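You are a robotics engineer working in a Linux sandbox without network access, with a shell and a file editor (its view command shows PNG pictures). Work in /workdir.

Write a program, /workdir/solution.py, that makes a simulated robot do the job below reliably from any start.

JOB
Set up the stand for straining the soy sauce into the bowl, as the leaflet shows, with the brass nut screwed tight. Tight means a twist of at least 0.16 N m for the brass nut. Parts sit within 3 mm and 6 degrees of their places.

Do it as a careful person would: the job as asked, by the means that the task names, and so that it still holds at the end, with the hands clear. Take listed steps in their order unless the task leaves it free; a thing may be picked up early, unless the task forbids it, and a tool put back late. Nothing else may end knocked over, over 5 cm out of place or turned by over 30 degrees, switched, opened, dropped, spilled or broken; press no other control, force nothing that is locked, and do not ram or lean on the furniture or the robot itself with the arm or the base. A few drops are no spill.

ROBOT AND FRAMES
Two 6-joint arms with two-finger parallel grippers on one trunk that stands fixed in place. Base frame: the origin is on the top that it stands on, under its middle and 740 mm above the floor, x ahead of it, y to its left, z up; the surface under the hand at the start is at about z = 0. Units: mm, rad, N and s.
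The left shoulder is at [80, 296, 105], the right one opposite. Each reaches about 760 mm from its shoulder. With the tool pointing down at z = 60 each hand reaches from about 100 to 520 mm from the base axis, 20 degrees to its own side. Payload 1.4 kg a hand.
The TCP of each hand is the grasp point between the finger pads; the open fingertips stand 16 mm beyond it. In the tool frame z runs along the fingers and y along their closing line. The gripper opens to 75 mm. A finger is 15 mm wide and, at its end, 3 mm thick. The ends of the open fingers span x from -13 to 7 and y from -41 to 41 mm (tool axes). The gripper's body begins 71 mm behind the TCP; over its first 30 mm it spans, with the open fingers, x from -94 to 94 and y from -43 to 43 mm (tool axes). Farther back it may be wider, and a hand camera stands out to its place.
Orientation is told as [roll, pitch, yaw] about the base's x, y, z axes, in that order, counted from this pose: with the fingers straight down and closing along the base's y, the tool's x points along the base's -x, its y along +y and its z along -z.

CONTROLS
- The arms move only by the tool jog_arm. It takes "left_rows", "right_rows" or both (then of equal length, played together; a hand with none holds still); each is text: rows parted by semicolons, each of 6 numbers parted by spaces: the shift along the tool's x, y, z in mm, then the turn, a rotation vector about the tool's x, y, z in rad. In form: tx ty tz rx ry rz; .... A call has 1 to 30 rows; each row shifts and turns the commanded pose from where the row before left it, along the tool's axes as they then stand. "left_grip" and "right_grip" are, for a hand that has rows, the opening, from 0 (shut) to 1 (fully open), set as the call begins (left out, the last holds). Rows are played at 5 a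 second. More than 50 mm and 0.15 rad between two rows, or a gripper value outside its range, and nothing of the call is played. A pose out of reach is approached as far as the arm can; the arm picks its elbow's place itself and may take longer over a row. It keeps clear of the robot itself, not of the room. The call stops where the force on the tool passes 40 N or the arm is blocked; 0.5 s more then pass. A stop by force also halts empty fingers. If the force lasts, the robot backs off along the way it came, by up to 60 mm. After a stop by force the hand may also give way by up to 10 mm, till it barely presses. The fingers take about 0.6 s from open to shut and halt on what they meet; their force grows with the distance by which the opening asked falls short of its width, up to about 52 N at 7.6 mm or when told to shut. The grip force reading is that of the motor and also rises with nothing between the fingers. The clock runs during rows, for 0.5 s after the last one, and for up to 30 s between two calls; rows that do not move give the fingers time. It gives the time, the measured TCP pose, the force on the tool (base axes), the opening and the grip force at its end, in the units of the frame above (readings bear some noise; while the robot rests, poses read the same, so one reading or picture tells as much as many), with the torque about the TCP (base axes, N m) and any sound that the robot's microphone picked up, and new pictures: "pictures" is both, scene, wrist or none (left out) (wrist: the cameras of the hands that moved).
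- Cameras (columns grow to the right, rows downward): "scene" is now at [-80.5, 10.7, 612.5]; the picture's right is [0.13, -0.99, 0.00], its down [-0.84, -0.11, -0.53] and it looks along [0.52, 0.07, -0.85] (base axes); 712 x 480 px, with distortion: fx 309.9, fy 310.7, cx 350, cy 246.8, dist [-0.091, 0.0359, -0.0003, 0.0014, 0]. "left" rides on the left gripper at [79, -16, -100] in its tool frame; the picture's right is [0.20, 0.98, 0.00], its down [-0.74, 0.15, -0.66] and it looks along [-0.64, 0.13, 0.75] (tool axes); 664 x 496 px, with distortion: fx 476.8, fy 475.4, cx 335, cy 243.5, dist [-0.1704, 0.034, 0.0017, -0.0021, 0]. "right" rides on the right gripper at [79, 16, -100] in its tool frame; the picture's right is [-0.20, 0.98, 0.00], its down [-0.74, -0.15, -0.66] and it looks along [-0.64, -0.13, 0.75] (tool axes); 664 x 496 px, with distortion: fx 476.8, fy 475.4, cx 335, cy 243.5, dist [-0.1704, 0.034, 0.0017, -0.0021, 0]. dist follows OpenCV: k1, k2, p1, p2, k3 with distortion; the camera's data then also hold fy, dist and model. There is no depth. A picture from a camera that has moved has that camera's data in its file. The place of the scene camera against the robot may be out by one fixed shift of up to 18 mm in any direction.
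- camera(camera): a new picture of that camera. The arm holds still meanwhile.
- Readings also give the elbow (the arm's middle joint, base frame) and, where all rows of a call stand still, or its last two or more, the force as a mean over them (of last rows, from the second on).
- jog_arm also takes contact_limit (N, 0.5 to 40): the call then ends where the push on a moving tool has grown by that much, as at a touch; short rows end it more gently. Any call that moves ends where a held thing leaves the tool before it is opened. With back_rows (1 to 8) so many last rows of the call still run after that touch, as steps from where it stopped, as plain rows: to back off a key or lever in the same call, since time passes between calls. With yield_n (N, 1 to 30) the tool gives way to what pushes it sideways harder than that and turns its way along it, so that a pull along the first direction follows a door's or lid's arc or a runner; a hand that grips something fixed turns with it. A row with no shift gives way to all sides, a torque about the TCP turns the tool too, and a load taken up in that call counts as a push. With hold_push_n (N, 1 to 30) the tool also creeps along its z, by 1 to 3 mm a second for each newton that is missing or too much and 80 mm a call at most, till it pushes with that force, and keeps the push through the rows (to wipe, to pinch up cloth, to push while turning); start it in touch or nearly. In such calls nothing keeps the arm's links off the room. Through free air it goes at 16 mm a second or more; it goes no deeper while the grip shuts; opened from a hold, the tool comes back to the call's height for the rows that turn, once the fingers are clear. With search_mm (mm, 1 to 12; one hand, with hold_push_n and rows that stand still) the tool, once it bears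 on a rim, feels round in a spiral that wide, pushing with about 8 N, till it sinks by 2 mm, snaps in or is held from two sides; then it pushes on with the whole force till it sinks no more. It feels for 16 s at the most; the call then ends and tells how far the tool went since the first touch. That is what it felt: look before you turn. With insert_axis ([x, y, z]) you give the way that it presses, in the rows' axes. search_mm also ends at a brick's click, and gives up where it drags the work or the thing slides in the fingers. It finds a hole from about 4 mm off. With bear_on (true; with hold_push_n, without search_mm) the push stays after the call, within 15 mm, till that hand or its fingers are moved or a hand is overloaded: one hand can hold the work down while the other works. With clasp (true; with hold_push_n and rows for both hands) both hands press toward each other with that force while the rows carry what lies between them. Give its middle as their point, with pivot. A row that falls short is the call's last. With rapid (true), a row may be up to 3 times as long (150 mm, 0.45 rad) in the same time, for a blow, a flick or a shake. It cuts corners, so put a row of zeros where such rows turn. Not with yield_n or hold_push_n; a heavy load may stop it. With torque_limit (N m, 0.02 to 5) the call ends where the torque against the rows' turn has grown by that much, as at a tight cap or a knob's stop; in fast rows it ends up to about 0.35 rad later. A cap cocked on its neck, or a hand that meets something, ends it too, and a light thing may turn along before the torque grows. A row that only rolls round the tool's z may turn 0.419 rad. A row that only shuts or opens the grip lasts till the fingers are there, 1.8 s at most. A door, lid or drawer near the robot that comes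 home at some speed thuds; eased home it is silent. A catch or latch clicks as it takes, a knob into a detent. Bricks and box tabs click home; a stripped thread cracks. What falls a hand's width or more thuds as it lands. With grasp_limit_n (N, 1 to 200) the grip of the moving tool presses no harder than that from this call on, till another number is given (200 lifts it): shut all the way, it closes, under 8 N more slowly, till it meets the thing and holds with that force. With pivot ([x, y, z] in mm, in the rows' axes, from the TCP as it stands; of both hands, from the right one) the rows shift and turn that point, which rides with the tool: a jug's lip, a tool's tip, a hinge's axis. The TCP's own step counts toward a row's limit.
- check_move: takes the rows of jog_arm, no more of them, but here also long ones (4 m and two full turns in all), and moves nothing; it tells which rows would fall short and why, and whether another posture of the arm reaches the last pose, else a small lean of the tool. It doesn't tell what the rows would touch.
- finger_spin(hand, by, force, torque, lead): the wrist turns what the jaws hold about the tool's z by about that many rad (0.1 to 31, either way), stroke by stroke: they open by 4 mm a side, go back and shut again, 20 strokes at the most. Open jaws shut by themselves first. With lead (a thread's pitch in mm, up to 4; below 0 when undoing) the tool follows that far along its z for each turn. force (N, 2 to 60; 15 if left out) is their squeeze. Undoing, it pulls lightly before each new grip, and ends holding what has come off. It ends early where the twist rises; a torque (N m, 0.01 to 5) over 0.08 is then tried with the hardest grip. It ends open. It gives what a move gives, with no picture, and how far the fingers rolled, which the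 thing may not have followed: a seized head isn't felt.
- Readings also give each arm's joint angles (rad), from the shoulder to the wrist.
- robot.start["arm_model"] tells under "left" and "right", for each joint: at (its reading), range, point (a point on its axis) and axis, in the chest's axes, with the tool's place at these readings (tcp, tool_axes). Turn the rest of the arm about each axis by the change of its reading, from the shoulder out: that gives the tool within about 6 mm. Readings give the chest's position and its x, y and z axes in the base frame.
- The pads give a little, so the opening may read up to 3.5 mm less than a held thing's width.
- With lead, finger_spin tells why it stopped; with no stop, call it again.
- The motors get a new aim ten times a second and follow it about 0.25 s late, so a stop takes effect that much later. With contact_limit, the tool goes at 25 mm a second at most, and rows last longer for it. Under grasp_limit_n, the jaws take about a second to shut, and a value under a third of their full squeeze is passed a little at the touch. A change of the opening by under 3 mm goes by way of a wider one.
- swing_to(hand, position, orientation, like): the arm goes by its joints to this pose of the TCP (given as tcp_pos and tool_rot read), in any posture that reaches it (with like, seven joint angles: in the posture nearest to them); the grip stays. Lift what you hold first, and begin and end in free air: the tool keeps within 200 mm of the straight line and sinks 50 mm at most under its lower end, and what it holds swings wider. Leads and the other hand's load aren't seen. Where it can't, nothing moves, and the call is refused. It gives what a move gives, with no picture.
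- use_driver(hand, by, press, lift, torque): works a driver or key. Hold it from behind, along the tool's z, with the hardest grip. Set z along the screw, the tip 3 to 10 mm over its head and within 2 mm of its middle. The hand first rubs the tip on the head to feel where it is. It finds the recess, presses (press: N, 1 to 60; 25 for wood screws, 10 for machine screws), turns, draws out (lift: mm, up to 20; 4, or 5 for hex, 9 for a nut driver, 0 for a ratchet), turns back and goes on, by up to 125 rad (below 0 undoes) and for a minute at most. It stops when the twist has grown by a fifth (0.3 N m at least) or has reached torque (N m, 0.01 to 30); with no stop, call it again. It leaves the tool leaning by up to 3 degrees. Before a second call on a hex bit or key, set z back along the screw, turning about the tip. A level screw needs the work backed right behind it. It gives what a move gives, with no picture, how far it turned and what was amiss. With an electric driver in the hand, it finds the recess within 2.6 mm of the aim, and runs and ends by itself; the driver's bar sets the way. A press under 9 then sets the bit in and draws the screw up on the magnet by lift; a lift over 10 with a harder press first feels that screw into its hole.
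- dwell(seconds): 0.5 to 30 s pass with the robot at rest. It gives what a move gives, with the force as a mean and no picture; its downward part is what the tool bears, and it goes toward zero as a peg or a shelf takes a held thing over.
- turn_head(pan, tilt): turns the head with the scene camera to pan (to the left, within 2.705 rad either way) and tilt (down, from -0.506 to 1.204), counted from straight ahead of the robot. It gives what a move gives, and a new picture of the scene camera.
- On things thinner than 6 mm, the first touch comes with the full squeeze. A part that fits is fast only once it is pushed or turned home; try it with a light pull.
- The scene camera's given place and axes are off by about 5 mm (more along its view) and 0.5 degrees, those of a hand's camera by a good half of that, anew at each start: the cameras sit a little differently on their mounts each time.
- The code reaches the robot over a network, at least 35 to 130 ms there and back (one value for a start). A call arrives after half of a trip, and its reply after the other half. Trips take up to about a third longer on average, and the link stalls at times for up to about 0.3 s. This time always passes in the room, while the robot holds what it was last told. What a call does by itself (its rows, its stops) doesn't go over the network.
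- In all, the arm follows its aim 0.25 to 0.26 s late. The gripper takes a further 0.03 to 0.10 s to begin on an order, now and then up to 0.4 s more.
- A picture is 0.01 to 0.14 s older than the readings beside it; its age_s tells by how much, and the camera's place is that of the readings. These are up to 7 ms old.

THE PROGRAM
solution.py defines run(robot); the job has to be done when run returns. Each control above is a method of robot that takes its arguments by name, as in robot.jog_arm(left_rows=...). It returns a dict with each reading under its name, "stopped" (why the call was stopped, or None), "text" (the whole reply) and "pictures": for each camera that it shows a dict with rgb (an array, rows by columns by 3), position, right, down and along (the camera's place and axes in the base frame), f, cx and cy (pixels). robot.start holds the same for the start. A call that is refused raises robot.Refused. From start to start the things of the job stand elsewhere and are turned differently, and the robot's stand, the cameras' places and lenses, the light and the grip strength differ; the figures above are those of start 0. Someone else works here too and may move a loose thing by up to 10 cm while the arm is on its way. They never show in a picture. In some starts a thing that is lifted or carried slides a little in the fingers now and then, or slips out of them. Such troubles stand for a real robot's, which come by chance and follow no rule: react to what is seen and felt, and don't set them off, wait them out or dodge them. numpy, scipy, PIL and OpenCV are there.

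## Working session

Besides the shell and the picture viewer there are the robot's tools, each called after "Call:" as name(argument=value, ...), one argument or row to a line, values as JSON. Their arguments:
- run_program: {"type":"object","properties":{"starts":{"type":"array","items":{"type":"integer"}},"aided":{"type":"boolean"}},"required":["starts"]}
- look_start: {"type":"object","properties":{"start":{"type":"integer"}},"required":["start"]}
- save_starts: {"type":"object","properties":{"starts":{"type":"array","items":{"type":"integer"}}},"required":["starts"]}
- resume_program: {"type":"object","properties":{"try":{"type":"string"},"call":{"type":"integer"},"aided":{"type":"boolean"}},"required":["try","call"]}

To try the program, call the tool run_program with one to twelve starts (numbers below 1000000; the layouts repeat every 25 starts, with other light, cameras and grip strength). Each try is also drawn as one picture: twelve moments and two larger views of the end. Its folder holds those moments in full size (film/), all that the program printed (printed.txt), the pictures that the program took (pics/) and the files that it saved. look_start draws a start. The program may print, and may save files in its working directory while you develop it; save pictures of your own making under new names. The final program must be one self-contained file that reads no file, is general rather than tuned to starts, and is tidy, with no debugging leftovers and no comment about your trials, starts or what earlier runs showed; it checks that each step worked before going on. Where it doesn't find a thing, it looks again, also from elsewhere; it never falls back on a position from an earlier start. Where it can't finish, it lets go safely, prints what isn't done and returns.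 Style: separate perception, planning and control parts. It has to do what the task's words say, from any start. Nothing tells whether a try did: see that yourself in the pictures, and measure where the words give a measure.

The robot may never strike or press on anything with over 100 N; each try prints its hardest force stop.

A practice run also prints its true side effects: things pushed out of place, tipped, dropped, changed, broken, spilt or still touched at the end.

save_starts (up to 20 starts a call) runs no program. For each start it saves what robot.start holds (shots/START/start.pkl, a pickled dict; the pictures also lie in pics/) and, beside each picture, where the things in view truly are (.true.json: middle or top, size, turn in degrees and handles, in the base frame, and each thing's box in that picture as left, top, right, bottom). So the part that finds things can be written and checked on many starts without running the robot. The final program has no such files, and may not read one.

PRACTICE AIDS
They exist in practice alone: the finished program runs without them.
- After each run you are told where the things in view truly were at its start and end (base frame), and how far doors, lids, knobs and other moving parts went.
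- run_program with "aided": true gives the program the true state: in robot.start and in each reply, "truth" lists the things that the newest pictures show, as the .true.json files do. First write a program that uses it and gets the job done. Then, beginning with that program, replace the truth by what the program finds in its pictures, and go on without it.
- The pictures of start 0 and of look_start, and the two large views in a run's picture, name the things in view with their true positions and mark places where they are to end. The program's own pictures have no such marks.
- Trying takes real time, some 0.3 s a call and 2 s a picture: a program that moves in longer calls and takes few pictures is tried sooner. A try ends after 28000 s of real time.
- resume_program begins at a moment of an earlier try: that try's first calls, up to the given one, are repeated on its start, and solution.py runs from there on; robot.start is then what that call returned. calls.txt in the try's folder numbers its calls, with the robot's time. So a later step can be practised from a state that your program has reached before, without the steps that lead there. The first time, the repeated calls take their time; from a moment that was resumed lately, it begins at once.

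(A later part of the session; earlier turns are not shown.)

```bash
cd /workdir; cat src/00_head.py src/10_geometry.py src/20_robot.py src/25_kit.py
```

```text
"""Set up the straining stand as its leaflet shows.

Units are mm, rad, N and s; poses are 4 x 4 matrices.  The file has these parts:

  models      geometry, the shapes of the kit and the robot's own build
  perception  finds things by fitting their outlines to pictures, and learns
              from the same fits where the arms and cameras truly are
  planning    grips, regrasps, viewpoints and collision-free paths
  control     moves the soft, rubbing joints to where a plan wants them
  the job     the leaflet's steps, each checked before the next begins
"""
import itertools
from contextlib import contextmanager, suppress
from dataclasses import dataclass
from functools import cached_property, lru_cache

import cv2
import numpy as np
from scipy.linalg import block_diag
from scipy.sparse.csgraph import dijkstra
from scipy.spatial import ConvexHull
from scipy.spatial.transform import Rotation
# =============================================================================
# Models: geometry
# =============================================================================

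X, Y, Z = 0, 1, 2
UP = np.array([0.0, 0.0, 1.0])
RANDOM = np.random.default_rng(0)


class Setback(Exception):
    """Something did not go as planned; the caller may look again and retry."""


def shift(x, y, z):
    """Poses that shift by the given amounts."""
    offset = np.stack(np.broadcast_arrays(x, y, z), -1)
    pose = np.tile(np.eye(4), offset.shape[:-1] + (1, 1))
    pose[..., :3, 3] = offset
    return pose


def turn(axis, angle):
    """Poses that turn about a coordinate axis."""
    i, j = (axis + 1) % 3, (axis + 2) % 3
    pose = np.tile(np.eye(4), np.shape(angle) + (1, 1))
    pose[..., i, i] = pose[..., j, j] = np.cos(angle)
    pose[..., j, i] = np.sin(angle)
    pose[..., i, j] = -np.sin(angle)
    return pose


def circle(count):
    """Evenly spaced turns about z."""
    return turn(Z, np.arange(count) * 2 * np.pi / count)


def products(*factors):
    """Every product of one pose from each factor, as a flat array."""
    result = np.eye(4)[None]
    for factor in factors:
        result = (result[:, None] @ np.reshape(factor, (1, -1, 4, 4))).reshape(-1, 4, 4)
    return result


def inverse(pose):
    result = pose.copy()
    result[..., :3, :3] = np.swapaxes(pose[..., :3, :3], -1, -2)
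    result[..., :3, 3:] = -result[..., :3, :3] @ pose[..., :3, 3:]
    return result


def apply(pose, points):
    """Points (n x 3) as carried by one pose or by each of many."""
    return points @ np.swapaxes(pose[..., :3, :3], -1, -2) + pose[..., None, :3, 3]


def from_step(step):
    """The pose for a step: a shift and a rotation vector."""
    step = np.asarray(step, float)
    pose = shift(step[..., 0], step[..., 1], step[..., 2])
    rotation = Rotation.from_rotvec(step[..., 3:].reshape(-1, 3))
    pose[..., :3, :3] = rotation.as_matrix().reshape(step.shape[:-1] + (3, 3))
    return pose


def to_step(pose):
    rotation = Rotation.from_matrix(pose[..., :3, :3].reshape(-1, 3, 3))
    return np.concatenate([pose[..., :3, 3], rotation.as_rotvec().reshape(pose.shape[:-2] + (3,))], -1)


def adjoint(pose):
    """Carries a small step from a pose's own axes to the axes it is given in."""
    result = np.zeros((6, 6))
    result[:3, :3] = result[3:, 3:] = pose[:3, :3]
    result[:3, 3:] = np.cross(pose[:3, 3], pose[:3, :3].T).T
    return result


def norm(vectors):
    return np.linalg.norm(vectors, axis=-1)


def unit(vectors):
    return vectors / np.maximum(norm(vectors), 1e-12)[..., None]


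def tilt_of(pose):
    """The angle between a pose's z and the vertical."""
    return np.arccos(np.clip(pose[..., 2, 2], -1, 1))


def spread(shift_sd, turn_sd):
    """The covariance of a step with these standard deviations."""
    return np.diag(np.r_[np.broadcast_to(shift_sd, 3), np.broadcast_to(turn_sd, 3)] ** 2.0)


def carried(pose, covariance):
    """The covariance of a step in a pose's own axes, as it reads in the axes that the pose is given in."""
    return adjoint(pose) @ covariance @ adjoint(pose).T


def segment_distance(points, start, end):
    """Distance of points from line segments (broadcast against each other)."""
    along = end - start
    share = ((points - start) * along).sum(-1) / np.maximum((along * along).sum(-1), 1e-9)
    return norm(points - start - np.clip(share, 0, 1)[..., None] * along)


class Piece:
    """A closed triangle mesh with a colour and, if it is an obstacle, a distance function."""

    def __init__(self, vertices, faces, colour=None, distance=None):
        self.vertices, self.faces, self.colour, self.distance = vertices, faces, colour, distance

    def moved(self, pose):
        back = inverse(pose)
        return Piece(apply(pose, self.vertices), self.faces, self.colour,
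                     lambda points: self.distance(apply(back, points)))


def skin(rings):
    """Vertices and faces that join a closed series of counter-clockwise rings."""
    vertices, index = np.unique(np.round(np.reshape(rings, (-1, 3)), 6) + 0.0, axis=0, return_inverse=True)
    a = index.reshape(np.shape(rings)[:2])
    b, c, d = np.roll(a, -1, 1), np.roll(a, (-1, -1), (0, 1)), np.roll(a, -1, 0)
    faces = np.stack([a, b, c, a, c, d], -1).reshape(-1, 3)
    return vertices, faces[(faces != np.roll(faces, 1, 1)).all(1)]


def lathe(profile, colour=None, sides=40):
    """A solid of revolution from a counter-clockwise (radius, height) loop; square with 4 sides."""
    profile = np.array(profile, float)
    angles = (np.arange(sides) + 0.5) * 2 * np.pi / sides
    corner = np.sqrt(2) if sides == 4 else 1.0
    rings = [np.c_[r * corner * np.cos(angles), r * corner * np.sin(angles), np.full(sides, z)] for r, z in profile]

    low, high, cell = np.array([0, profile[:, 1].min() - 40]), profile.max(0) + 40, 0.5
    grid = np.stack(np.meshgrid(*[np.arange(a, b, cell) for a, b in zip(low, high)], indexing="ij"), -1)
    edges = [(a, b) for a, b in zip(profile, np.roll(profile, -1, 0)) if a[0] or b[0]]
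    table = np.min([segment_distance(grid, a, b) for a, b in edges], 0)
    inside = np.zeros(table.shape, np.uint8)
    cv2.fillPoly(inside, [np.round((profile - low) / cell)[:, ::-1].astype(np.int32)], 1)
    table[inside > 0] *= -1

    def distance(points):
        radius = np.abs(points[:, :2]).max(1) if sides == 4 else np.hypot(points[:, 0], points[:, 1])
        place = (np.c_[radius, points[:, 2]] - low) / cell + 0.5
        within = np.clip(place, 0, np.array(table.shape) - 1)
        return table[tuple(within.astype(int).T)] + cell * norm(place - within)

    return Piece(*skin(rings), colour, distance)


def tube(outer, inner, bottom, top, colour=None, sides=40):
    return lathe([(inner, bottom), (outer, bottom), (outer, top), (inner, top)], colour, sides)


def box(low, high, colour=None):
    middle, half = np.add(low, high) / 2, np.subtract(high, low) / 2
    corners = np.array([(1, 1), (-1, 1), (-1, -1), (1, -1)])
    rings = [middle + half * np.c_[corners * size, np.full(4, z)] for size, z in [(0, -1), (1, -1), (1, 1), (0, 1)]]

    def distance(points):
        beyond = np.abs(points - middle) - half
        return norm(np.maximum(beyond, 0)) + np.minimum(beyond.max(1), 0)

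    return Piece(*skin(rings), colour, distance)


def wire(start, end, height, radius):
    """A level piece of round wire between two points of the x-y plane."""
    a, b = np.r_[start, height], np.r_[end, height]
    side = unit(np.cross(UP, b - a))
    angles = np.arange(12)[:, None] * np.pi / 6
    ring = radius * (np.cos(angles) * side + np.sin(angles) * UP)
    return Piece(*skin([a + 0 * ring, a + ring, b + ring, b + 0 * ring]), None,
                 lambda points: segment_distance(points, a, b) - radius)


class Solid:
    """A rigid shape made of pieces: its outline for the cameras, its bulk for the planner."""

    def __init__(self, *pieces):
        self.pieces = pieces
        starts = np.cumsum([0] + [len(piece.vertices) for piece in pieces])
        self.vertices = np.vstack([piece.vertices for piece in pieces])
        self.faces = np.vstack([piece.faces + start for piece, start in zip(pieces, starts)])
        self.colours = np.concatenate([[piece.colour or ""] * len(piece.faces) for piece in pieces])
        corners = self.vertices[self.faces]
        crossed = np.cross(corners[:, 1] - corners[:, 0], corners[:, 2] - corners[:, 0])
        self.normals, self.areas = unit(crossed), norm(crossed) / 2
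        ends = np.sort(np.stack([self.faces, np.roll(self.faces, -1, 1)], -1).reshape(-1, 2), 1)
        order = np.lexsort(ends.T)
        neighbours = (order // 3).reshape(-1, 2)
        flatness = (self.normals[neighbours[:, 0]] * self.normals[neighbours[:, 1]]).sum(1)
        bent = flatness < 0.99999
        self.edges, self.neighbours, self.creased = ends[order[::2]][bent], neighbours[bent], flatness[bent] < 0.8
        self.outward = self.normals[self.neighbours].sum(1) / np.maximum(1 + flatness[bent], 0.7)[:, None]
        self.low, self.high = self.vertices.min(0), self.vertices.max(0)
        self.corners = np.array(list(itertools.product(*zip(self.low, self.high))))
        self.middle = (self.low + self.high) / 2
        self.radius = norm(self.vertices - self.middle).max()

    def distance(self, points):
        """Signed distance of points, in the solid's own axes, from its surface."""
        return np.min([piece.distance(points) for piece in self.pieces], 0)

    def scatter(self, count):
        """Points spread evenly over the surface, and the faces they lie on."""
        faces = np.searchsorted(np.cumsum(self.areas), (np.arange(count) + 0.5) * self.areas.sum() / count)
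        weights = np.random.default_rng(0).dirichlet(np.ones(3), count)
        return (self.vertices[self.faces[faces]] * weights[..., None]).sum(1), faces

    @cached_property
    def patches(self):
        """Sample points of the coloured faces: places, normals, colours and the area each stands for."""
        points, faces = self.scatter(300)
        keep = self.colours[faces] != ""
        return points[keep], self.normals[faces[keep]], self.colours[faces[keep]], self.areas.sum() / 300

    @cached_property
    def cloud(self):
        """Some hundred surface points that stand for the solid when it is carried."""
        points = np.vstack([self.vertices, self.scatter(2000)[0]])
        chosen, nearest = [0], norm(points - points[0])
        while len(chosen) < 140:
            chosen.append(nearest.argmax())
            nearest = np.minimum(nearest, norm(points - points[chosen[-1]]))
        return points[chosen]

    def facing(self, eye):
        """Which faces look toward a point given in the solid's axes."""
        return ((eye - self.vertices[self.faces[:, 0]]) * self.normals).sum(1) > 0

    def hides(self, pose, points):
        """Which points lie behind the solid; pose and points are in a camera's axes."""
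        middle = apply(pose, self.middle[None])[0]
        hidden = segment_distance(middle, np.zeros(3), points) < self.radius
        if hidden.any():
            corners = apply(pose, self.vertices)[self.faces[self.facing(inverse(pose)[:3, 3])]]
            duals = np.cross(np.roll(corners, -1, 1), np.roll(corners, -2, 1))
            volumes = (duals[:, 0] * corners[:, 0]).sum(1)
            duals = (duals[abs(volumes) > 1e-3] / volumes[abs(volumes) > 1e-3, None, None]).astype(np.float32)
            rays = points[hidden].astype(np.float32)
            a, b, c = (rays @ duals[:, i].T for i in range(3))
            behind = a + b + c > 1 + 0.4 / norm(rays)[:, None]
            hidden[hidden] = ((a >= 0) & (b >= 0) & (c >= 0) & behind).any(1)
        return hidden

    def outline(self, pose, angle_step):
        """Points along the contours that a camera would see, with the ways along and outward; in the solid's axes."""
        facing = self.facing(inverse(pose)[:3, 3])[self.neighbours]
        shown = (facing[:, 0] != facing[:, 1]) | (self.creased & facing[:, 0])
        edges = self.edges[shown]
        ends = apply(pose, self.vertices)[edges]
        middles = ends.mean(1)
        lengths = norm(np.cross(ends[:, 1] - ends[:, 0], unit(middles))) / np.maximum(norm(middles), 60) / angle_step
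        total = np.cumsum(lengths)
        marks = np.arange(0.5, lengths.sum())
        index = np.searchsorted(total, marks)
        start, end = self.vertices[edges[index, 0]], self.vertices[edges[index, 1]]
        points = end - (end - start) * ((total[index] - marks) / lengths[index])[:, None]
        return points, unit(end - start), self.outward[shown][index]
# =============================================================================
# Models: the robot
# =============================================================================

SIDES = {"left": 1, "right": -1}
FULL_OPENING = 75.0
DOWN = turn(Y, np.pi)

UPPER_ARM, FOREARM, FOREARM_RISE, WRIST, SHOULDER = 264.0, 245.0, 60.0, 74.0, 20.0
JOINT_AXES = [Z, Y, Y, Y, Z, X]
JOINT_PLACES = [np.eye(4), shift(SHOULDER, 0, 0), shift(0, 0, UPPER_ARM) @ turn(Y, -np.pi / 2),
                shift(FOREARM, 0, FOREARM_RISE), shift(WRIST, 0, 0), np.eye(4)]
WRIST_TO_TOOL = turn(Y, np.pi / 2) @ shift(44, 0, 166.3)
JOINT_LOW = np.array([-2.58, -1.535, 0.035, -1.535, -1.535, -2.059])
JOINT_HIGH = np.array([2.58, 2.059, 3.054, 1.535, 1.535, 2.059])
LINK_MASSES = np.array([0.1, 1.47, 0.98, 0.47, 0.36, 0.6])
LINK_MIDDLES = np.array([(0, 0, 0), (0, 0, 132), (122, 0, 55), (55, 0, 50), (35, 0, 0), (85, 0, -5)], float)
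GRAVITY = 9.81
PARKED = np.array([0.0, -0.6, 1.45, 0.7, 0.0, 0.0])

ARM_FEET = {side: shift(60, 300 * sign, 105) for side, sign in SIDES.items()}
FOOT = Solid(box((-42, -104, 0), (42, 104, 22)), tube(45, 0, 22, 95))
CAMERA_MOUNTS = {"left": from_step([78.8, -16.4, -100.1, -0.5995, -0.4880, 1.3035]),
                 "right": from_step([78.8, 16.4, -100.1, -0.5150, -0.6324, 1.6897])}

# Cross-sections of a finger in tool axes: z, front x, back x, inner y, outer y (from the pad's plane).
FINGER = np.array([(15.8, 6.4, -2.8, 0.2, 2.4), (14.8, 6.8, -4.9, 0.1, 2.9), (0.0, 6.7, -18.5, 0.3, 5.5),
                   (-11.9, 6.9, -29.2, 1.0, 7.6), (-25.0, 7.0, -41.0, 1.75, 12.9), (-38.0, 7.2, -53.2, 2.6, 18.3),
                   (-53.8, 6.4, -92.2, 3.2, 25.3), (-62.0, 7.7, -94.0, 3.2, 25.0)])

# Spheres that enclose the arm's links: link, centre, radius.
ARM_SPHERES = ([(0, (0, 0, -80), 45), (0, (0, 0, -40), 45), (0, (20, 0, 0), 52)]
               + [(1, (0, 0, z), 42) for z in (60, 110, 160, 210)] + [(2, (0, 0, 0), 55), (2, (20, 0, 50), 52)]
               + [(2, (x, 0, 58), 38) for x in (70, 115, 160, 205)]
               + [(3, (0, 0, 0), 48), (3, (35, 0, 40), 45), (3, (74, 0, 48), 45), (4, (0, 0, 0), 42)])
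LINK_INDEX, LINK_CENTRES, LINK_RADII = (np.array(column) for column in zip(*ARM_SPHERES))
# Capsules for the robot's fixed parts: two ends and a radius.
MAST = [((0, 0, 0), (0, 0, 10), 52), ((0, 0, 0), (-60, 0, 560), 36), ((-60, 0, 590), (-60, 0, 640), 90)]
# The blocks that stand for an arm's foot and for the mast's when the robot keeps clear of itself.
GUARDED_FOOT, GUARDED_MAST = Solid(box((-36, -108, 0), (36, 108, 62))), Solid(tube(55, 0, 0, 45))


def link_poses(joints):
    """The poses of the six links in the axes of the arm's foot, for one posture or many."""
    poses = [np.eye(4)]
    for index, (axis, place) in enumerate(zip(JOINT_AXES, JOINT_PLACES)):
        poses.append(poses[-1] @ place @ turn(axis, joints[..., index]))
    return np.stack(poses[1:], -3)


def link_centres(links):
    """The centres of the spheres round an arm with these link poses."""
    return apply(links[..., LINK_INDEX, :, :], LINK_CENTRES[:, None])[..., 0, :]


def tool_pose(joints):
    return link_poses(joints)[..., 5, :, :] @ WRIST_TO_TOOL


def tool_slopes(joints):
    """The step of the tool, in its own axes, for each joint's turn."""
    return to_step(inverse(tool_pose(joints)) @ tool_pose(joints + 1e-5 * np.eye(6))).T / 1e-5


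def arm_spheres(side, links, opening):
    """Centres and radii of spheres round a whole arm, its links first, for one set of link poses or many."""
    centres, radii = hand_spheres(side, round(opening))
    hand = apply(links[..., 5, :, :] @ WRIST_TO_TOOL, centres)
    return np.concatenate([link_centres(links), hand], -2), np.r_[LINK_RADII, radii]


def read_tool(reply, side):
    pose = shift(*reply[side + "_tcp_pos"])
    pose[:3, :3] = Rotation.from_euler("xyz", reply[side + "_tool_rot"]).as_matrix()
    return pose @ DOWN


def read_joints(reply, side):
    """An arm's six joint angles, each about its link's own axis, sharpened by the finer reading of the tool."""
    q, sign = reply[side + "_joint angles"], SIDES[side]
    joints = np.array([-sign * q[0], q[1], q[3], q[4], sign * (q[5] - np.pi / 2), -sign * q[6]])
    slopes = 0.0007 * tool_slopes(joints)
    error = to_step(inverse(ARM_FEET[side] @ tool_pose(joints)) @ read_tool(reply, side))
    return joints + 0.0007 * slopes.T @ np.linalg.solve(slopes @ slopes.T + spread(0.12, 0.0012), error)


def solve_joints(tool):
    """The elbow-up posture for tool poses in the axes of the arm's foot; NaN where out of reach."""
    wrist = tool @ inverse(WRIST_TO_TOOL)
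    yaw = np.arctan2(wrist[..., 1, 3], wrist[..., 0, 3])
    local = turn(Z, -yaw) @ wrist
    pitch = np.arctan2(-local[..., 2, 0], local[..., 0, 0])
    out = local[..., 0, 3] - SHOULDER - WRIST * np.cos(pitch)
    up = local[..., 2, 3] + WRIST * np.sin(pitch)
    lower = np.hypot(FOREARM, FOREARM_RISE)
    cosine = (out ** 2 + up ** 2 - UPPER_ARM ** 2 - lower ** 2) / (2 * UPPER_ARM * lower)
    bend = np.arccos(np.where(abs(cosine) < 1, cosine, np.nan))
    shoulder = np.arctan2(out, up) - np.arctan2(lower * np.sin(bend), UPPER_ARM + lower * np.cos(bend))
    elbow = bend + np.arctan2(FOREARM_RISE, FOREARM)
    return np.stack([yaw, shoulder, elbow, pitch - shoulder - elbow + np.pi / 2,
                     np.arcsin(np.clip(local[..., 1, 0], -1, 1)), np.arctan2(-local[..., 1, 2], local[..., 1, 1])], -1)


def joint_axes(links):
    return np.stack([links[..., index, :3, axis] for index, axis in enumerate(JOINT_AXES)], -2)


def joint_torques(joints, link, point, force):
    """The torques (N m) that a force at a point of a link puts on the joints."""
    links = link_poses(joints)
    levers = apply(links[..., link, :, :], np.reshape(point, (1, 3))) - links[..., :3, 3]
    return (np.cross(levers, force) * joint_axes(links)).sum(-1) * (np.arange(6) <= link) / 1000


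def weight_torques(joints):
    """The torques that the arm's own weight puts on its joints."""
    return sum(joint_torques(joints, link, middle, -GRAVITY * mass * UP)
               for link, (middle, mass) in enumerate(zip(LINK_MIDDLES, LINK_MASSES)))


def tool_torques(joints, point, force):
    """The joint torques for a force (base axes) at a point given in tool axes."""
    return joint_torques(joints, 5, apply(WRIST_TO_TOOL, np.reshape(point, (1, 3))), force)


def finger_solid(opening):
    """Both fingers as the hand's camera sees them."""
    rings = [[(back, outer, z), (front, outer, z), (front, inner, z), (back, inner, z)]
             for z, front, back, inner, outer in FINGER]
    caps = [np.tile(np.mean(rings[i], 0), (4, 1)) for i in (0, -1)]
    vertices, faces = skin(np.array([caps[0], *rings, caps[1]]) + (0, opening / 2, 0))
    return Solid(Piece(vertices, faces), Piece(vertices * (1, -1, 1), faces[:, ::-1]))


@lru_cache(maxsize=None)
def hand_spheres(side, opening):
    """Spheres (centres in tool axes, radii) that cover a hand, or either hand if side is None."""
    finger = []
    for z in (16, 12, 7, 1, -6, -14, -22, -30, -38, -46, -54, -62):
        front, back, inner, outer = (np.interp(-z, -FINGER[:, 0], FINGER[:, i]) for i in range(1, 5))
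        back -= 8 * np.exp(-((z + 42) / 12) ** 2)
        layers = np.linspace(inner, outer, 2 if z > -30 else 3) + opening / 2
        across = np.linspace(back, front, 3 + int((front - back) / 14))
        finger += [(x, y, z, np.interp(-z, (0, 60), (0, 2.5))) for x in across for y in layers
                   if y in layers[[0, -1]] or x in across[[0, -1]]]
    rack = [(x, y, -75, 13) for x in np.linspace(-88, 0, 7) for y in np.linspace(-36, 36, 5)]
    rack += [(x, y * (opening / 2 + 15), -70, 12) for x in np.linspace(-88, 0, 6) for y in (-1, 1)]
    body = [(-44, 0, -105, 38), (-44, 0, -135, 38), (-88, 10, -92, 22), (-88, -10, -92, 22)]
    for sign in [SIDES[side]] if side else SIDES.values():
        body += [(x, -x / 5 * sign, -104, 12) for x in (0, 20, 40, 60)] + [(81, -17 * sign, -101, 25)]
    spheres = np.vstack([finger, np.multiply(finger, (1, -1, 1, 1)), rack, body])
    return spheres[:, :3], spheres[:, 3]
# =============================================================================
# Models: the kit and the other things on the table
# =============================================================================

ROUND, SQUARE, PLAIN = circle(24), circle(4), circle(1)
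SOCKET_X, RING_REACH, BASE_HEIGHT, BOARD_HEIGHT = 70.0, 105.0, 20.0, 8.0
POST_HOLDER = shift(85, -85, BOARD_HEIGHT)


@dataclass(eq=False)
class Kind:
    """What is known beforehand about one kind of thing."""
    solid: Solid
    symmetry: np.ndarray          # poses that leave it looking the same
    rests: tuple = (np.eye(4),)   # ways it can lie on a flat top, the usual one first
    width: float = 0.0            # between the jaws; 0 for things that are never picked up
    pinches: np.ndarray = None    # where the jaws take it: poses with y along their closing line
    mass: float = 0.0
    balance: tuple = (0, 0, 0)    # its centre of mass
    stands: bool = True           # whether it can safely be set down the usual way
    lean: float = np.pi           # how far the fingers may lean from its axis

    @property
    def colour(self):
        """The colour by which it is sought."""
        return self.solid.colours[self.solid.colours != ""][-1]

    def centre(self, pose):
        return apply(pose, np.array([self.balance], float))[..., 0, :]

    @cached_property
    def resting_poses(self):
        """The ways it can lie with its centre over the origin, in steps of heading; the usual way first."""
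        groups = []
        for rest in self.rests:
            x, y, _ = self.centre(rest)
            lying = shift(-x, -y, -apply(rest, self.solid.vertices)[:, 2].min()) @ rest
            repeats = np.sum(self.symmetry[:, 2, 2] > 0.99) if abs(rest[2, 2]) > 0.9999 else 1
            headings = circle(24)[:24 // repeats] if self.width else turn(Z, np.linspace(-0.3, 0.3, 9))
            groups.append(headings @ lying)
        return groups


def leaned(*degrees):
    return [turn(Y, np.radians(angle)) for angle in degrees]


def across(heights, directions=PLAIN):
    """Pinches straight across a part's axis."""
    return products(shift(0, 0, heights), directions)


def cup_handle():
    half = np.array([(28, 1.5), (45.2, 1.5), (56.8, 9.1), (78.6, 9.1), (84, 1.4)])
    loop = np.vstack([half, half[::-1] * (1, -1)])
    return [wire(a, b, 42, 1.1) for a, b in zip(loop, loop[1:])]


BASE = Kind(Solid(
    box((-105, -75, 0), (105, 75, BASE_HEIGHT), "slate"),
    lathe([(8.3, 20), (16, 20), (16, 59), (10.1, 59), (8.3, 57.2)], sides=4).moved(shift(SOCKET_X, 0, 0)),
    tube(39.2, 35.6, 20, 23.1).moved(shift(SOCKET_X - RING_REACH, 0, 0))), PLAIN)
GREEN_BOARD = Kind(Solid(
    box((-130, -130, 0), (130, 130, BOARD_HEIGHT), "pale green"),
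    tube(14, 8.3, 0, 26, sides=4).moved(POST_HOLDER)), PLAIN)
BLUE_BOARD = Kind(Solid(
    box((-130, -130, 0), (130, 130, BOARD_HEIGHT), "blue"),
    tube(12, 6.5, BOARD_HEIGHT, 32).moved(shift(75, 70, 0))), PLAIN)
LEAFLET = Kind(Solid(box((0, -210, 0), (3, 210, 297), "white").moved(shift(-97, 0, 6) @ turn(Y, 0.52))), PLAIN)
TUB = Kind(Solid(
    box((-120, -95, 0), (120, 95, 70)),
    lathe([(0, 70), (60, 70), (45, 115), (0, 130)], "teal", 12)), circle(2))

BOWL = Kind(
    Solid(lathe([(0, 0), (32.9, 0), (39.3, 7), (42.8, 14), (45.6, 24), (48.2, 41.7), (44.9, 41.7), (42.8, 24),
                 (39.5, 14.5), (34.3, 8), (26, 5.2), (0, 5.2)], "white"),
          lathe([(46.3, 35.5), (47.4, 35.5), (47.85, 38.55), (46.7, 38.55)])),
    ROUND, leaned(0, 180), 4.0, products(shift(0, 45.2, (27, 31)), turn(X, -0.15), circle(2)),
    0.10, (0, 0, 16), lean=0.55)
POST = Kind(
    Solid(lathe([(0, 0), (8, 0), (8, 40), (11, 40), (11, 86), (7, 86), (7, 189), (4, 192), (0, 192)], "steel", 4),
          lathe([(0, 192), (3.8, 192), (3.8, 209), (3, 210), (0, 210)], sides=16)),
    SQUARE, leaned(0, 87.5), 14.0, across(range(105, 176, 14)), 0.12, (0, 0, 85), stands=False)
RING_ARM = Kind(
    Solid(tube(13, 7.3, 0, 44, "black", 4),
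          tube(33.2, 25.3, 0, 5, "black").moved(shift(-RING_REACH, 0, 0)),
          box((-74, -8.9, 0), (-12, 8.9, 4.99), "black")),
    PLAIN, [np.eye(4), turn(Y, np.radians(163))] + [turn(Y, 0.19) @ turn(X, side * np.pi / 2) for side in (1, -1)],
    26.0, across((22, 28, 34), SQUARE), 0.07, (-38, 0, 13))
FUNNEL = Kind(
    Solid(lathe([(3, 0), (5.9, 0), (5.9, 27.3), (24.4, 51.4), (24.4, 59.2), (29, 59.2), (29, 77.4), (26.7, 77.4),
                 (26.7, 62.3), (23.6, 62.3), (23.2, 52), (3, 28)], "steel")),
    ROUND, leaned(0, 69, 180), 58.0, across((68, 71)), 0.05, (0, 0, 55), stands=False)
DISC = Kind(
    Solid(tube(25.2, 21.4, 0, 3.2, "steel"),
          lathe([(0, 1), (21.4, 1), (21.4, 1.5), (3, 1.5), (3, 18), (0, 18)], "steel"),
          lathe([(0, 17.8), (6.8, 17.8), (6.8, 30.3), (0, 30.3)], "red", 20)),
    ROUND, leaned(0, 124), 13.6, across((21, 24)), 0.02, (0, 0, 7))
SPACER = Kind(
    Solid(tube(12, 7.4, 0, 20, "red", 4)),
    products(SQUARE, [np.eye(4), shift(0, 0, 20) @ turn(Y, np.pi)]), leaned(0, 90),
    24.0, across((7, 10, 13)), 0.01, (0, 0, 10))
NUT = Kind(
    Solid(lathe([(4.1, 0), (8.9, 0), (8.9, 5.1), (14.7, 5.1), (14.2, 16.9), (4.1, 16.9)], "yellow", 32)),
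    ROUND, leaned(0, 35, 90, 180), 29.4, across((9, 11, 13)), 0.06, (0, 0, 10))
CUP = Kind(
    Solid(lathe([(0, 0), (24.4, 0), (24.4, 26.1), (29, 26.1), (29, 44.4), (26.8, 44.4), (26.8, 29),
                 (23.7, 29), (24.2, 0.7), (21.2, 0.7), (21.2, 0.3), (0, 0.3)], "steel"), *cup_handle()),
    PLAIN, leaned(0, 180) + [turn(X, side * 1.39) for side in (1, -1)], 58.2, across((35, 38), ROUND),
    0.05, (4, 0, 24))
BASKET = Kind(
    Solid(lathe([(0, 0), (24.8, 0), (25, 33.7), (22.7, 33.7), (22.9, 2.6), (0, 2.6)], "green")),
    ROUND, leaned(0, 90, 180), 49.8, across((18, 25, 28)), 0.02, (0, 0, 14))

FURNITURE = {"base": BASE, "green board": GREEN_BOARD, "blue board": BLUE_BOARD, "leaflet": LEAFLET, "tub": TUB}
FLAT_SOLIDS = (GREEN_BOARD.solid, BLUE_BOARD.solid, BASE.solid)


@dataclass
class Step:
    """One step of the leaflet: a part goes straight down onto its seat."""
    part: str
    kind: Kind
    host: str            # the thing that carries it
    seat: np.ndarray     # its pose in the host's axes
    travel: float        # from first touch to the seat
    play: tuple          # how far it may sit off its seat: sideways, in tilt and in heading
    mouth: float = 0.0   # the height, in the part's axes, of the edge that touches first
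    thread: float = 0.0  # the last of its travel, down which it has to be screwed

    @property
    def bearing(self):
        """The pose of that edge on the seat, in the host's axes."""
        return self.seat @ shift(0, 0, self.mouth)


STEPS = [
    Step("bowl", BOWL, "base", shift(SOCKET_X - RING_REACH, 0, BASE_HEIGHT), 4, (2.2, 0.005, 0.1)),
    Step("post", POST, "base", shift(SOCKET_X, 0, BASE_HEIGHT), 39, (0.3, 0.012, 0.03)),
    Step("lower arm", RING_ARM, "post", shift(0, 0, 86), 124, (0.3, 0.012, 0.04)),
    Step("funnel", FUNNEL, "lower arm", shift(-RING_REACH, 0, 5 - 59.2), 59, (0.9, 0.01, 0.1), 51),
    Step("gauze disc", DISC, "funnel", shift(0, 0, 62.3), 15, (1.5, 0.01, 0.1)),
    Step("spacer", SPACER, "post", shift(0, 0, 130), 80, (0.4, 0.01, 0.05)),
    Step("upper arm", RING_ARM, "post", shift(0, 0, 150), 60, (0.3, 0.012, 0.04)),
    Step("nut", NUT, "post", shift(0, 0, 194), 16, (0.4, 0.02, 0.1), thread=7.5),
    Step("cup", CUP, "upper arm", shift(-RING_REACH, 0, 5 - 26.1) @ turn(Z, -np.pi / 2), 26, (1.0, 0.01, 0.05)),
    Step("basket", BASKET, "cup", shift(0, 0, 29), 15, (1.9, 0.01, 0.1)),
]
```

```bash
cd /workdir; cat src/30_view.py src/32_fit.py src/34_belief.py
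```

```text
# =============================================================================
# Perception: pictures
# =============================================================================

def ramp(values, zero, one):
    return np.clip((values - zero) / (one - zero), 0, 1)


class View:
    """One picture with its lens: projection, edges and colours."""

    def __init__(self, picture):
        self.picture, self.rgb = picture, picture["rgb"]
        self.size = np.array(self.rgb.shape[1::-1])
        self.focal = np.array([picture["f"], picture["fy"]])
        self.centre = np.array([picture["cx"], picture["cy"]])
        self.distortion = np.array(picture["dist"], float)
        self.told_pose = shift(*picture["position"])
        self.told_pose[:3, :3] = Rotation.from_matrix(
            np.array([picture["right"], picture["down"], picture["along"]]).T).as_matrix()
        self.smooth = 16 * np.sqrt(cv2.GaussianBlur(self.rgb.astype(np.float32), (0, 0), 0.7) + 8)
        self.covered = np.zeros(self.rgb.shape[:2], bool)
        self.white = np.ones(3, np.float32)
        self.colour_maps = {}

    def project(self, points):
        flat = points[..., :2] / np.maximum(points[..., 2:], 1e-3)
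        square = np.minimum((flat * flat).sum(-1, keepdims=True), 2.2)
        k1, k2, p1, p2, k3 = self.distortion
        bent = (flat * (1 + square * (k1 + square * (k2 + square * k3)))
                + 2 * flat[..., :1] * flat[..., 1:] * [p1, p2] + (square + 2 * flat * flat) * [p2, p1])
        return bent * self.focal + self.centre

    def rays(self, pixels):
        matrix = np.array([[self.focal[0], 0, self.centre[0]], [0, self.focal[1], self.centre[1]], [0, 0, 1]])
        flat = cv2.undistortPointsIter(np.array(pixels, float).reshape(-1, 1, 2), matrix, self.distortion,
                                       None, None, (cv2.TERM_CRITERIA_COUNT, 20, 0))[:, 0]
        return np.c_[flat, np.ones(len(flat))]

    def lookup(self, image, pixels):
        index = np.clip(np.round(pixels), 0, self.size - 1).astype(int)
        return image[index[..., 1], index[..., 0]]

    def shows(self, points, border=4):
        """Which points (camera axes) fall on the uncovered picture."""
        pixels = self.project(points)
        return ((norm(points[:, :2]) < 1.48 * points[:, 2]) & (points[:, 2] > 20) & (pixels > border).all(1)
                & (pixels < self.size - 1 - border).all(1) & ~self.lookup(self.covered, pixels))

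    def silhouette(self, solid, pose, grow=0):
        """The pixels that a solid covers, widened by some pixels."""
        mask = np.zeros(self.covered.shape, np.uint8)
        corners = apply(pose, solid.vertices)[solid.faces[solid.facing(inverse(pose)[:3, 3])]]
        corners = corners[(corners[..., 2] > 10).all(1)]
        rims = corners[:, :, None] + (np.roll(corners, -1, 1) - corners)[:, :, None] * np.arange(3)[:, None] / 3
        for polygon in np.clip(self.project(rims.reshape(-1, 9, 3)), -4000, 4000):
            cv2.fillPoly(mask, [np.round(polygon).astype(np.int32)], 1)
        return cv2.dilate(mask, cv2.getStructuringElement(cv2.MORPH_ELLIPSE, (2 * grow + 1,) * 2)) > 0

    def contour(self, pose, points, directions):
        """Pixels and normals of contour points, and how a step of the pose moves each pixel."""
        seen = apply(pose, points)
        pixels = self.project(seen)
        gradients = (self.project(seen[:, None] + 0.01 * pose[:3, :3].T) - pixels[:, None]) / 0.01
        tangents = unit((gradients * directions[..., None]).sum(1))
        gradients = np.swapaxes(gradients, 1, 2)
        motion = np.concatenate([gradients, np.cross(points[:, None], gradients)], 2)
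        return pixels, np.c_[tangents[:, 1], -tangents[:, 0]], motion

    def edges(self, pixels, normals, reach):
        """The four clearest edges across each normal: their offsets, and strengths from 0 to 1."""
        offsets = np.arange(-reach - 1, reach + 1.25, 0.5)
        centres = pixels[:, None] + offsets[:, None] * normals[:, None]
        tangents = np.c_[-normals[:, 1], normals[:, 0]]
        grid = centres[:, None] + np.array([-1.5, 0, 1.5])[:, None, None] * tangents[:, None, None]
        lines = cv2.remap(self.smooth, grid.reshape(-1, len(offsets), 2).astype(np.float32), None, cv2.INTER_CUBIC,
                          borderMode=cv2.BORDER_REPLICATE).reshape(len(pixels), 3, -1, 3)
        mean = lines.mean(1)
        rise = norm(mean[:, 2:] - mean[:, :-2])
        before, here, after = rise[:, :-2], rise[:, 1:-1], rise[:, 2:]
        peak = (here >= before) & (here > after) & ~self.lookup(self.covered, centres[:, 2:-2])
        places = offsets[2:-2] + 0.25 * peak * (before - after) / np.minimum(before - 2 * here + after, -1e-6)
        clarity = peak * np.maximum(here - norm(lines[:, 2, 2:-2] - lines[:, 0, 2:-2]) * 2 / 3 - 0.8, 0)
        best = np.argsort(-clarity, 1)[:, :4]
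        return np.take_along_axis(places, best, 1), np.take_along_axis(clarity / (clarity + 4), best, 1)

    @cached_property
    def edge_maps(self):
        """For eight directions, how well each pixel suits an edge with that normal."""
        dx, dy = (cv2.Sobel(self.smooth, cv2.CV_32F, i, 1 - i) / 8 for i in (1, 0))
        xx, xy, yy = (dx * dx).sum(2), (dx * dy).sum(2), (dy * dy).sum(2)
        clarity = np.maximum(np.sqrt(xx + yy) - 0.8, 0) * ~self.covered
        angle = np.arctan2(2 * xy, xx - yy) / 2
        maps = []
        for index in range(8):
            suited = (clarity / (clarity + 4) * np.cos(angle - index * np.pi / 8) ** 16).astype(np.float32)
            suited = cv2.GaussianBlur(cv2.dilate(suited, np.ones((3, 3))), (0, 0), 1.5)
            maps.append(suited - cv2.GaussianBlur(suited, (0, 0), 10))
        return np.stack(maps, -1)

    def shrunk(self, factor):
        """The same view with fewer pixels."""
        size = tuple(np.round(self.size * factor).astype(int).tolist())
        scale = size / self.size
        (cx, cy), (f, fy) = (self.centre + 0.5) * scale - 0.5, self.focal * scale
        small = View(dict(self.picture, rgb=cv2.resize(self.rgb, size, interpolation=cv2.INTER_AREA),
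                          f=f, fy=fy, cx=cx, cy=cy))
        small.covered = cv2.resize(self.covered.astype(np.uint8), size, interpolation=cv2.INTER_NEAREST) > 0
        small.white = self.white
        return small

    def daylight(self):
        """The camera's colour cast, taken from the bright things in this picture."""
        pixels = self.rgb[::4, ::4].reshape(-1, 3).astype(np.float32)
        pixels = pixels[pixels.max(1) < 250]
        bright = pixels[pixels.min(1) >= np.percentile(pixels.min(1), 90)]
        return np.median(bright / bright.mean(1, keepdims=True), 0)

    @cached_property
    def tints(self):
        """The channels divided by their mean, their range, and the brightness relative to the picture's."""
        balanced = cv2.GaussianBlur(self.rgb.astype(np.float32), (0, 0), 0.6) / self.white
        level = balanced.mean(2)
        shares = np.moveaxis(balanced / (level + 6)[..., None], 2, 0)
        return *shares, np.ptp(shares, axis=0), level / np.percentile(level[~self.covered], 60)

    def colour(self, name):
        """How well each pixel suits a named colour, from 0 to 1."""
        if name not in self.colour_maps:
            self.colour_maps[name] = (COLOURS[name](*self.tints) * ~self.covered).astype(np.float32)
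        return self.colour_maps[name]


COLOURS = {
    "red": lambda r, g, b, vivid, light: ramp(r - g, 0.5, 0.85) * ramp(g - b, 0.5, 0.35),
    "yellow": lambda r, g, b, vivid, light: ramp(g - b, 0.42, 0.62) * ramp(r - g, -0.1, 0.1),
    "green": lambda r, g, b, vivid, light: ramp(g - np.maximum(r, b), 0.3, 0.5),
    "pale green": lambda r, g, b, vivid, light: ramp(g - r, 0.14, 0.22) * ramp(g - b, 0.08, 0.16),
    "blue": lambda r, g, b, vivid, light: ramp(b - r, 0.22, 0.35) * ramp(b - g, 0.1, 0.18),
    "teal": lambda r, g, b, vivid, light: ramp(g - r, 0.3, 0.42) * ramp(abs(g - b), 0.16, 0.1),
    "wood": lambda r, g, b, vivid, light: ramp(r - g, 0.1, 0.17) * ramp(g - b, 0.1, 0.17) * ramp(light, 0.4, 0.55),
    "white": lambda r, g, b, vivid, light: ramp(vivid, 0.22, 0.12) * ramp(light, 0.9, 1.15),
    "black": lambda r, g, b, vivid, light: ramp(vivid, 0.5, 0.3) * ramp(light, 0.45, 0.3),
    "slate": lambda r, g, b, vivid, light: ramp(vivid, 0.2, 0.1) * ramp(light, 0.9, 0.72),
    "steel": lambda r, g, b, vivid, light: ramp(vivid, 0.28, 0.16) * ramp(light, 0.15, 0.27) * ramp(light, 1.3, 1.0),
}
# =============================================================================
# Perception: fitting outlines to a picture
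# =============================================================================

def visible_outline(view, solid, pose, others, spacing):
    """The contour points of a solid that neither it nor any other (solid, pose) hides."""
    outline = solid.outline(pose, spacing / view.focal[0])
    seen = apply(pose, outline[0])
    keep = view.shows(seen)
    for blocker, place in [(solid, pose), *others]:
        keep[keep] = ~blocker.hides(place, seen[keep])
    return [column[keep] for column in outline]


def direction_bins(normals):
    return np.round(np.arctan2(normals[:, 1], normals[:, 0]) * 8 / np.pi).astype(int) % 8


class Fit:
    """Moves some solids, within a joint Gaussian prior, till their outlines lie on a picture's edges.

    Poses are in the camera's axes.  The result is `step` (six numbers a solid, in its own axes),
    the `information` that the picture holds on it, and each solid's `support`.
    """

    def __init__(self, view, solids, poses, prior, others=()):
        self.view, self.solids, self.start, self.prior, self.others = view, solids, poses, prior, list(others)
        self.step = np.zeros(len(prior))
        self.information = np.zeros_like(prior)
        self.support = np.zeros(len(solids))
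        self.trace()

    @property
    def poses(self):
        return self.start @ from_step(self.step.reshape(-1, 6))

    @property
    def pull(self):
        """The slope of the picture's log likelihood at the starting poses."""
        return np.linalg.solve(self.prior, self.step) + self.information @ self.step

    def evidence(self, prior):
        """The log likelihood of the picture under another prior."""
        blend = np.eye(len(prior)) + self.information @ prior
        return 0.5 * (self.pull @ prior @ np.linalg.solve(blend, self.pull) - np.linalg.slogdet(blend)[1])

    def trace(self):
        """Pick the contour points that can be seen from the present poses."""
        placed = list(zip(self.solids, self.poses))
        self.outlines = []
        for index, (solid, pose) in enumerate(placed):
            size = solid.radius * self.view.focal[0] / norm(apply(pose, solid.middle[None])[0])
            rest = placed[:index] + placed[index + 1:] + self.others
            self.outlines.append(visible_outline(self.view, solid, pose, rest, np.clip(size / 12, 2.5, 8)))
        self.counts = np.array([len(outline[0]) for outline in self.outlines])
        self.owners = np.repeat(np.arange(len(placed)), self.counts)

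    def contours(self):
        parts = [self.view.contour(pose, *outline[:2]) for pose, outline in zip(self.poses, self.outlines)]
        pixels, normals, own_motion = (np.concatenate(column) for column in zip(*parts))
        motion = np.zeros((len(pixels), 2, len(self.solids), 6))
        motion[np.arange(len(pixels)), :, self.owners] = own_motion
        return pixels, normals, motion.reshape(len(pixels), 2, -1)

    def search(self):
        """Likely steps, found by random trials that close in on the best ones."""
        pixels, normals, motion = (array[::1 + len(self.owners) // 260] for array in self.contours())
        values, vectors = np.linalg.eigh(self.prior)
        root = vectors * np.sqrt(np.maximum(values, 0))
        _, sizes, modes = np.linalg.svd((motion @ root).reshape(-1, len(root)), full_matrices=False)
        sizes = sizes[:10] / np.sqrt(len(pixels))
        basis = root @ modes[:10].T
        if sizes[0] < 1.5:
            return [self.step]
        moves = np.moveaxis(motion @ basis, (0, 1, 2), (2, 0, 1)).astype(np.float32)
        maps, bins, (width, height) = self.view.edge_maps.ravel(), direction_bins(normals), self.view.size

        def scores(trials):
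            trials = trials.astype(np.float32)
            columns = np.clip(trials @ moves[0] + np.float32(pixels[:, 0] + 0.5), 0, width - 1).astype(np.int32)
            rows = np.clip(trials @ moves[1] + np.float32(pixels[:, 1] + 0.5), 0, height - 1).astype(np.int32)
            return maps[(rows * width + columns) * 8 + bins].sum(1) - 0.25 * (trials ** 2).sum(1)

        random = np.random.default_rng(0)
        batches = int(np.clip(np.prod(1 + sizes[:3]) / 100, 1, 10))
        trials = random.normal(size=(batches, 2000, len(sizes))) * 1.2
        marks = np.concatenate([scores(batch) for batch in trials])
        leaders = np.vstack([np.zeros(len(sizes)), trials.reshape(-1, len(sizes))[np.argsort(-marks)[:23]]])
        for reach in (4, 3, 2.5, 2, 1.5, 1):
            jitter = random.normal(size=(len(leaders), 100, len(sizes))) * np.minimum(reach / sizes / 2, 0.8)
            jitter[:, 0] = 0
            trials = leaders[:, None] + jitter
            marks = scores(trials.reshape(-1, len(sizes))).reshape(len(leaders), -1)
            leaders = trials[np.arange(len(leaders)), marks.argmax(1)]
        chosen = []
        for leader in leaders[np.argsort(-marks.max(1))[:8]]:
            if len(chosen) < 3 and all(norm((leader - other) * sizes) > 3 for other in chosen):
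                chosen.append(leader)
        return [basis @ leader for leader in chosen]

    def settle(self, widths):
        """Soft matching of contour points to nearby edges, with a shrinking capture width (pixels).

        Each solid may seem a little fatter or thinner than it is, so that thin things tell little of their distance.
        """
        if len(self.owners) < 8:
            return -np.inf
        size, stiffness = len(self.step), np.linalg.inv(self.prior)
        outward = np.vstack([outline[2] for outline in self.outlines])
        ranges = np.array([norm(apply(pose, solid.middle[None])[0]) for solid, pose in zip(self.solids, self.start)])
        firmness = np.diag(np.hypot(0.08, 0.2 * ranges / self.view.focal[0]) ** -2)
        for width in widths:
            pixels, normals, motion = self.contours()
            slopes = (motion * normals[..., None]).sum(1)
            swelling = (slopes.reshape(len(slopes), -1, 6)[..., :3] * outward[:, None]).sum(2)
            slopes = np.c_[slopes, swelling]
            offsets, strengths = self.view.edges(pixels, normals, int(2.5 * width + 2))
            change = np.zeros(slopes.shape[1])
            for _ in range(3):
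                likeness = strengths * np.exp(-0.5 * ((offsets - (slopes @ change)[:, None]) / width) ** 2)
                shares = likeness / (likeness.sum(1, keepdims=True) + 0.15)
                normal = slopes.T @ (slopes * shares.sum(1)[:, None]) / (1.5 * width) ** 2
                pull = slopes.T @ (shares * offsets).sum(1) / (1.5 * width) ** 2
                pull[:size] -= stiffness @ self.step
                change = np.linalg.solve(normal + block_diag(stiffness, firmness), pull)
            self.step = self.step + change[:size]
        shared = normal[:size, size:]
        self.information = normal[:size, :size] - shared @ np.linalg.solve(normal[size:, size:] + firmness, shared.T)
        hits = np.minimum(2 * likeness.max(1), 1)
        self.support = np.bincount(self.owners, hits, len(self.solids)) / np.maximum(self.counts, 1)
        return hits.sum() - 0.5 * self.step @ stiffness @ self.step

    def solve(self, tries=3):
        if len(self.owners) < 8:
            return self
        starts = self.search()[:tries]
        if len(starts) > 1:
            results = []
            for self.step in starts:
                results.append((self.settle((2.0, 1.3, 0.9)), self.step))
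            starts = [max(results, key=lambda result: result[0])[1]]
        self.step = starts[0]
        self.trace()
        self.settle((2.0, 1.4, 1.0))
        self.trace()
        self.settle((0.8, 0.6))
        return self
# =============================================================================
# Perception: what is believed about the arms, the cameras and the things
# =============================================================================

class Filter:
    """An extended Kalman filter whose state grows by blocks of six numbers."""

    def __init__(self):
        self.mean, self.covariance = np.zeros(0), np.zeros((0, 0))

    def add(self, covariance, mean=0.0):
        block = slice(len(self.mean), len(self.mean) + 6)
        self.mean, self.covariance = np.pad(self.mean, (0, 6)), np.pad(self.covariance, (0, 6))
        self.fade(block, 0.0, covariance)
        self.mean[block] = mean
        return block

    def fade(self, block, kept, covariance):
        """Keep a share of what is known about a block, and fill up with fresh uncertainty."""
        self.mean[block] *= kept
        self.covariance[block] *= kept
        self.covariance[:, block] *= kept
        self.covariance[block, block] += (1 - kept ** 2) * covariance

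    def constrain(self, block, slopes, change, sd):
        """Take in that a weighted sum over a block is by so much greater than believed."""
        shared = self.covariance[:, block] @ slopes
        gain = shared / (slopes @ shared[block] + sd ** 2)
        self.mean = self.mean + gain * change
        self.covariance = self.covariance - np.outer(gain, shared)

    def linearise(self, poses_of):
        """Some poses at the present mean, and the slopes of their steps over the state."""
        size = len(self.mean)
        poses = poses_of(self.mean + 1e-5 * np.eye(size + 1, size, -1))
        return poses[0], to_step(inverse(poses[0]) @ poses[1:]).reshape(size, -1).T / 1e-5

    def absorb(self, poses_of, noise, fit):
        """Take in a fit that began from this filter's prediction."""
        before = self.mean
        for _ in range(3):
            poses, slopes = self.linearise(poses_of)
            prior = slopes @ self.covariance @ slopes.T + noise
            predicted = to_step(inverse(fit.start) @ poses).ravel() + slopes @ (before - self.mean)
            blend = np.linalg.inv(np.eye(len(prior)) + fit.information @ prior)
            self.mean = before + self.covariance @ slopes.T @ blend @ (fit.pull - fit.information @ predicted)
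        gain = self.covariance @ slopes.T
        self.covariance = self.covariance - gain @ blend @ fit.information @ gain.T
        self.covariance = (self.covariance + self.covariance.T) / 2


class Arm:
    """Where an arm and its camera truly are, given what its motors read."""
    STRAY = spread(0.6, 0.002)

    def __init__(self, belief, side):
        self.belief, self.side = belief, side
        self.foot = belief.add(spread(7, 0.012))
        self.offsets = belief.add(spread(0.015, 0.04))
        self.backlash = belief.add(spread(0.001, 0.001), (0.0047, 0.0009, 0.0005, 0.0008, 0.003, 0.003))
        self.flex = belief.add(spread(0.001, 0.003), (0, 0.0007, 0.001, 0.0075, 0.006, 0.003))
        self.mount = belief.add(spread((1.5, 1.5, 3), 0.004))
        self.stray = belief.add(self.STRAY)
        self.readings, self.lag, self.opening = np.zeros(6), np.zeros(6), FULL_OPENING
        self.load = None   # the body that it holds
        self.looks = 0     # pictures that have told where it truly is

    def note(self, readings, lag, opening):
        """Take in new readings; lag tells from -1 to 1 on which side of its command each joint rests."""
        change = abs(readings - self.readings).max() / 0.3 + abs(lag - self.lag).mean() / 4
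        self.belief.fade(self.stray, np.exp(-change), self.STRAY)
        self.readings, self.lag, self.opening = readings, lag, opening

    @property
    def play(self):
        return self.belief.mean[self.backlash]

    @property
    def posture(self):
        """The readings as they would be without play in the gears; plans are made in these terms."""
        return self.readings + self.play * self.lag

    def load_torques(self, joints):
        if self.load is None:
            return np.zeros_like(joints)
        balance = self.load.kind.centre(self.load.anchor)
        return tool_torques(joints, balance, -GRAVITY * self.load.kind.mass * UP)

    def bends(self, posture, state=None):
        """The true joint angles less the posture."""
        state = self.belief.mean if state is None else state
        return state[..., self.offsets] + state[..., self.flex] * (weight_torques(posture) + self.load_torques(posture))

    def base(self, state=None):
        state = self.belief.mean if state is None else state
        return ARM_FEET[self.side] @ from_step(state[..., self.foot])

    def pose(self, state=None):
        """The true pose of the tool."""
        state = self.belief.mean if state is None else state
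        joints = self.readings + state[..., self.backlash] * self.lag + self.bends(self.readings, state)
        return self.base(state) @ tool_pose(joints) @ from_step(state[..., self.stray])

    def lens(self, state=None):
        """The camera's pose in tool axes."""
        state = self.belief.mean if state is None else state
        return CAMERA_MOUNTS[self.side] @ from_step(state[..., self.mount])

    def camera(self, state=None):
        return self.pose(state) @ self.lens(state)

    def posture_for(self, tools):
        """The postures in which the tool would truly have these poses."""
        joints = solve_joints(inverse(self.base()) @ tools @ from_step(-self.belief.mean[self.stray]))
        return joints - self.bends(joints)

    def links(self, postures):
        """The true poses of the links in some postures."""
        return self.base() @ link_poses(postures + self.bends(postures))


class Head:
    """Where the scene camera truly is, given where it is told to be."""
    STRAY = spread(0.3, 0.002)

    def __init__(self, belief):
        self.belief, self.told, self.looks = belief, np.eye(4), 0
        self.foot = belief.add(spread(8, 0.002))
        self.mount = belief.add(spread((3, 3, 5), 0.008))
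        self.stray = belief.add(self.STRAY)

    def note(self, told):
        self.belief.fade(self.stray, np.exp(-norm(to_step(inverse(self.told) @ told)[3:]) / 0.1), self.STRAY)
        self.told = told

    def camera(self, state=None):
        state = self.belief.mean if state is None else state
        return from_step(state[..., self.foot]) @ self.told @ from_step(state[..., self.mount] + state[..., self.stray])


class Body:
    """A thing on the table, in a hand, or seated on another thing."""

    def __init__(self, belief, kind):
        self.belief, self.kind, self.solid = belief, kind, kind.solid
        self.block = belief.add(np.eye(6))
        self.carrier, self.anchor = None, np.eye(4)
        self.slip = None   # the covariance of a sudden move on its carrier
        self.trusted = False

    @property
    def is_loose(self):
        """Whether it is a part that is neither held nor seated."""
        return self.carrier is None and self.kind.width > 0

    def put(self, carrier, pose, covariance, slip=None):
        """Forget what was known: the thing is near this pose in its carrier's axes (None: the table's)."""
        self.carrier, self.anchor, self.slip = carrier, pose, slip
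        self.belief.fade(self.block, 0.0, covariance)

    def loosen(self, share=1.0):
        """Allow for a share of a slip."""
        self.belief.covariance[self.block, self.block] += share ** 2 * self.slip

    def relative(self, state=None):
        state = self.belief.mean if state is None else state
        return self.anchor @ from_step(state[..., self.block])

    def pose(self, state=None):
        return self.relative(state) if self.carrier is None else self.carrier.pose(state) @ self.relative(state)
```

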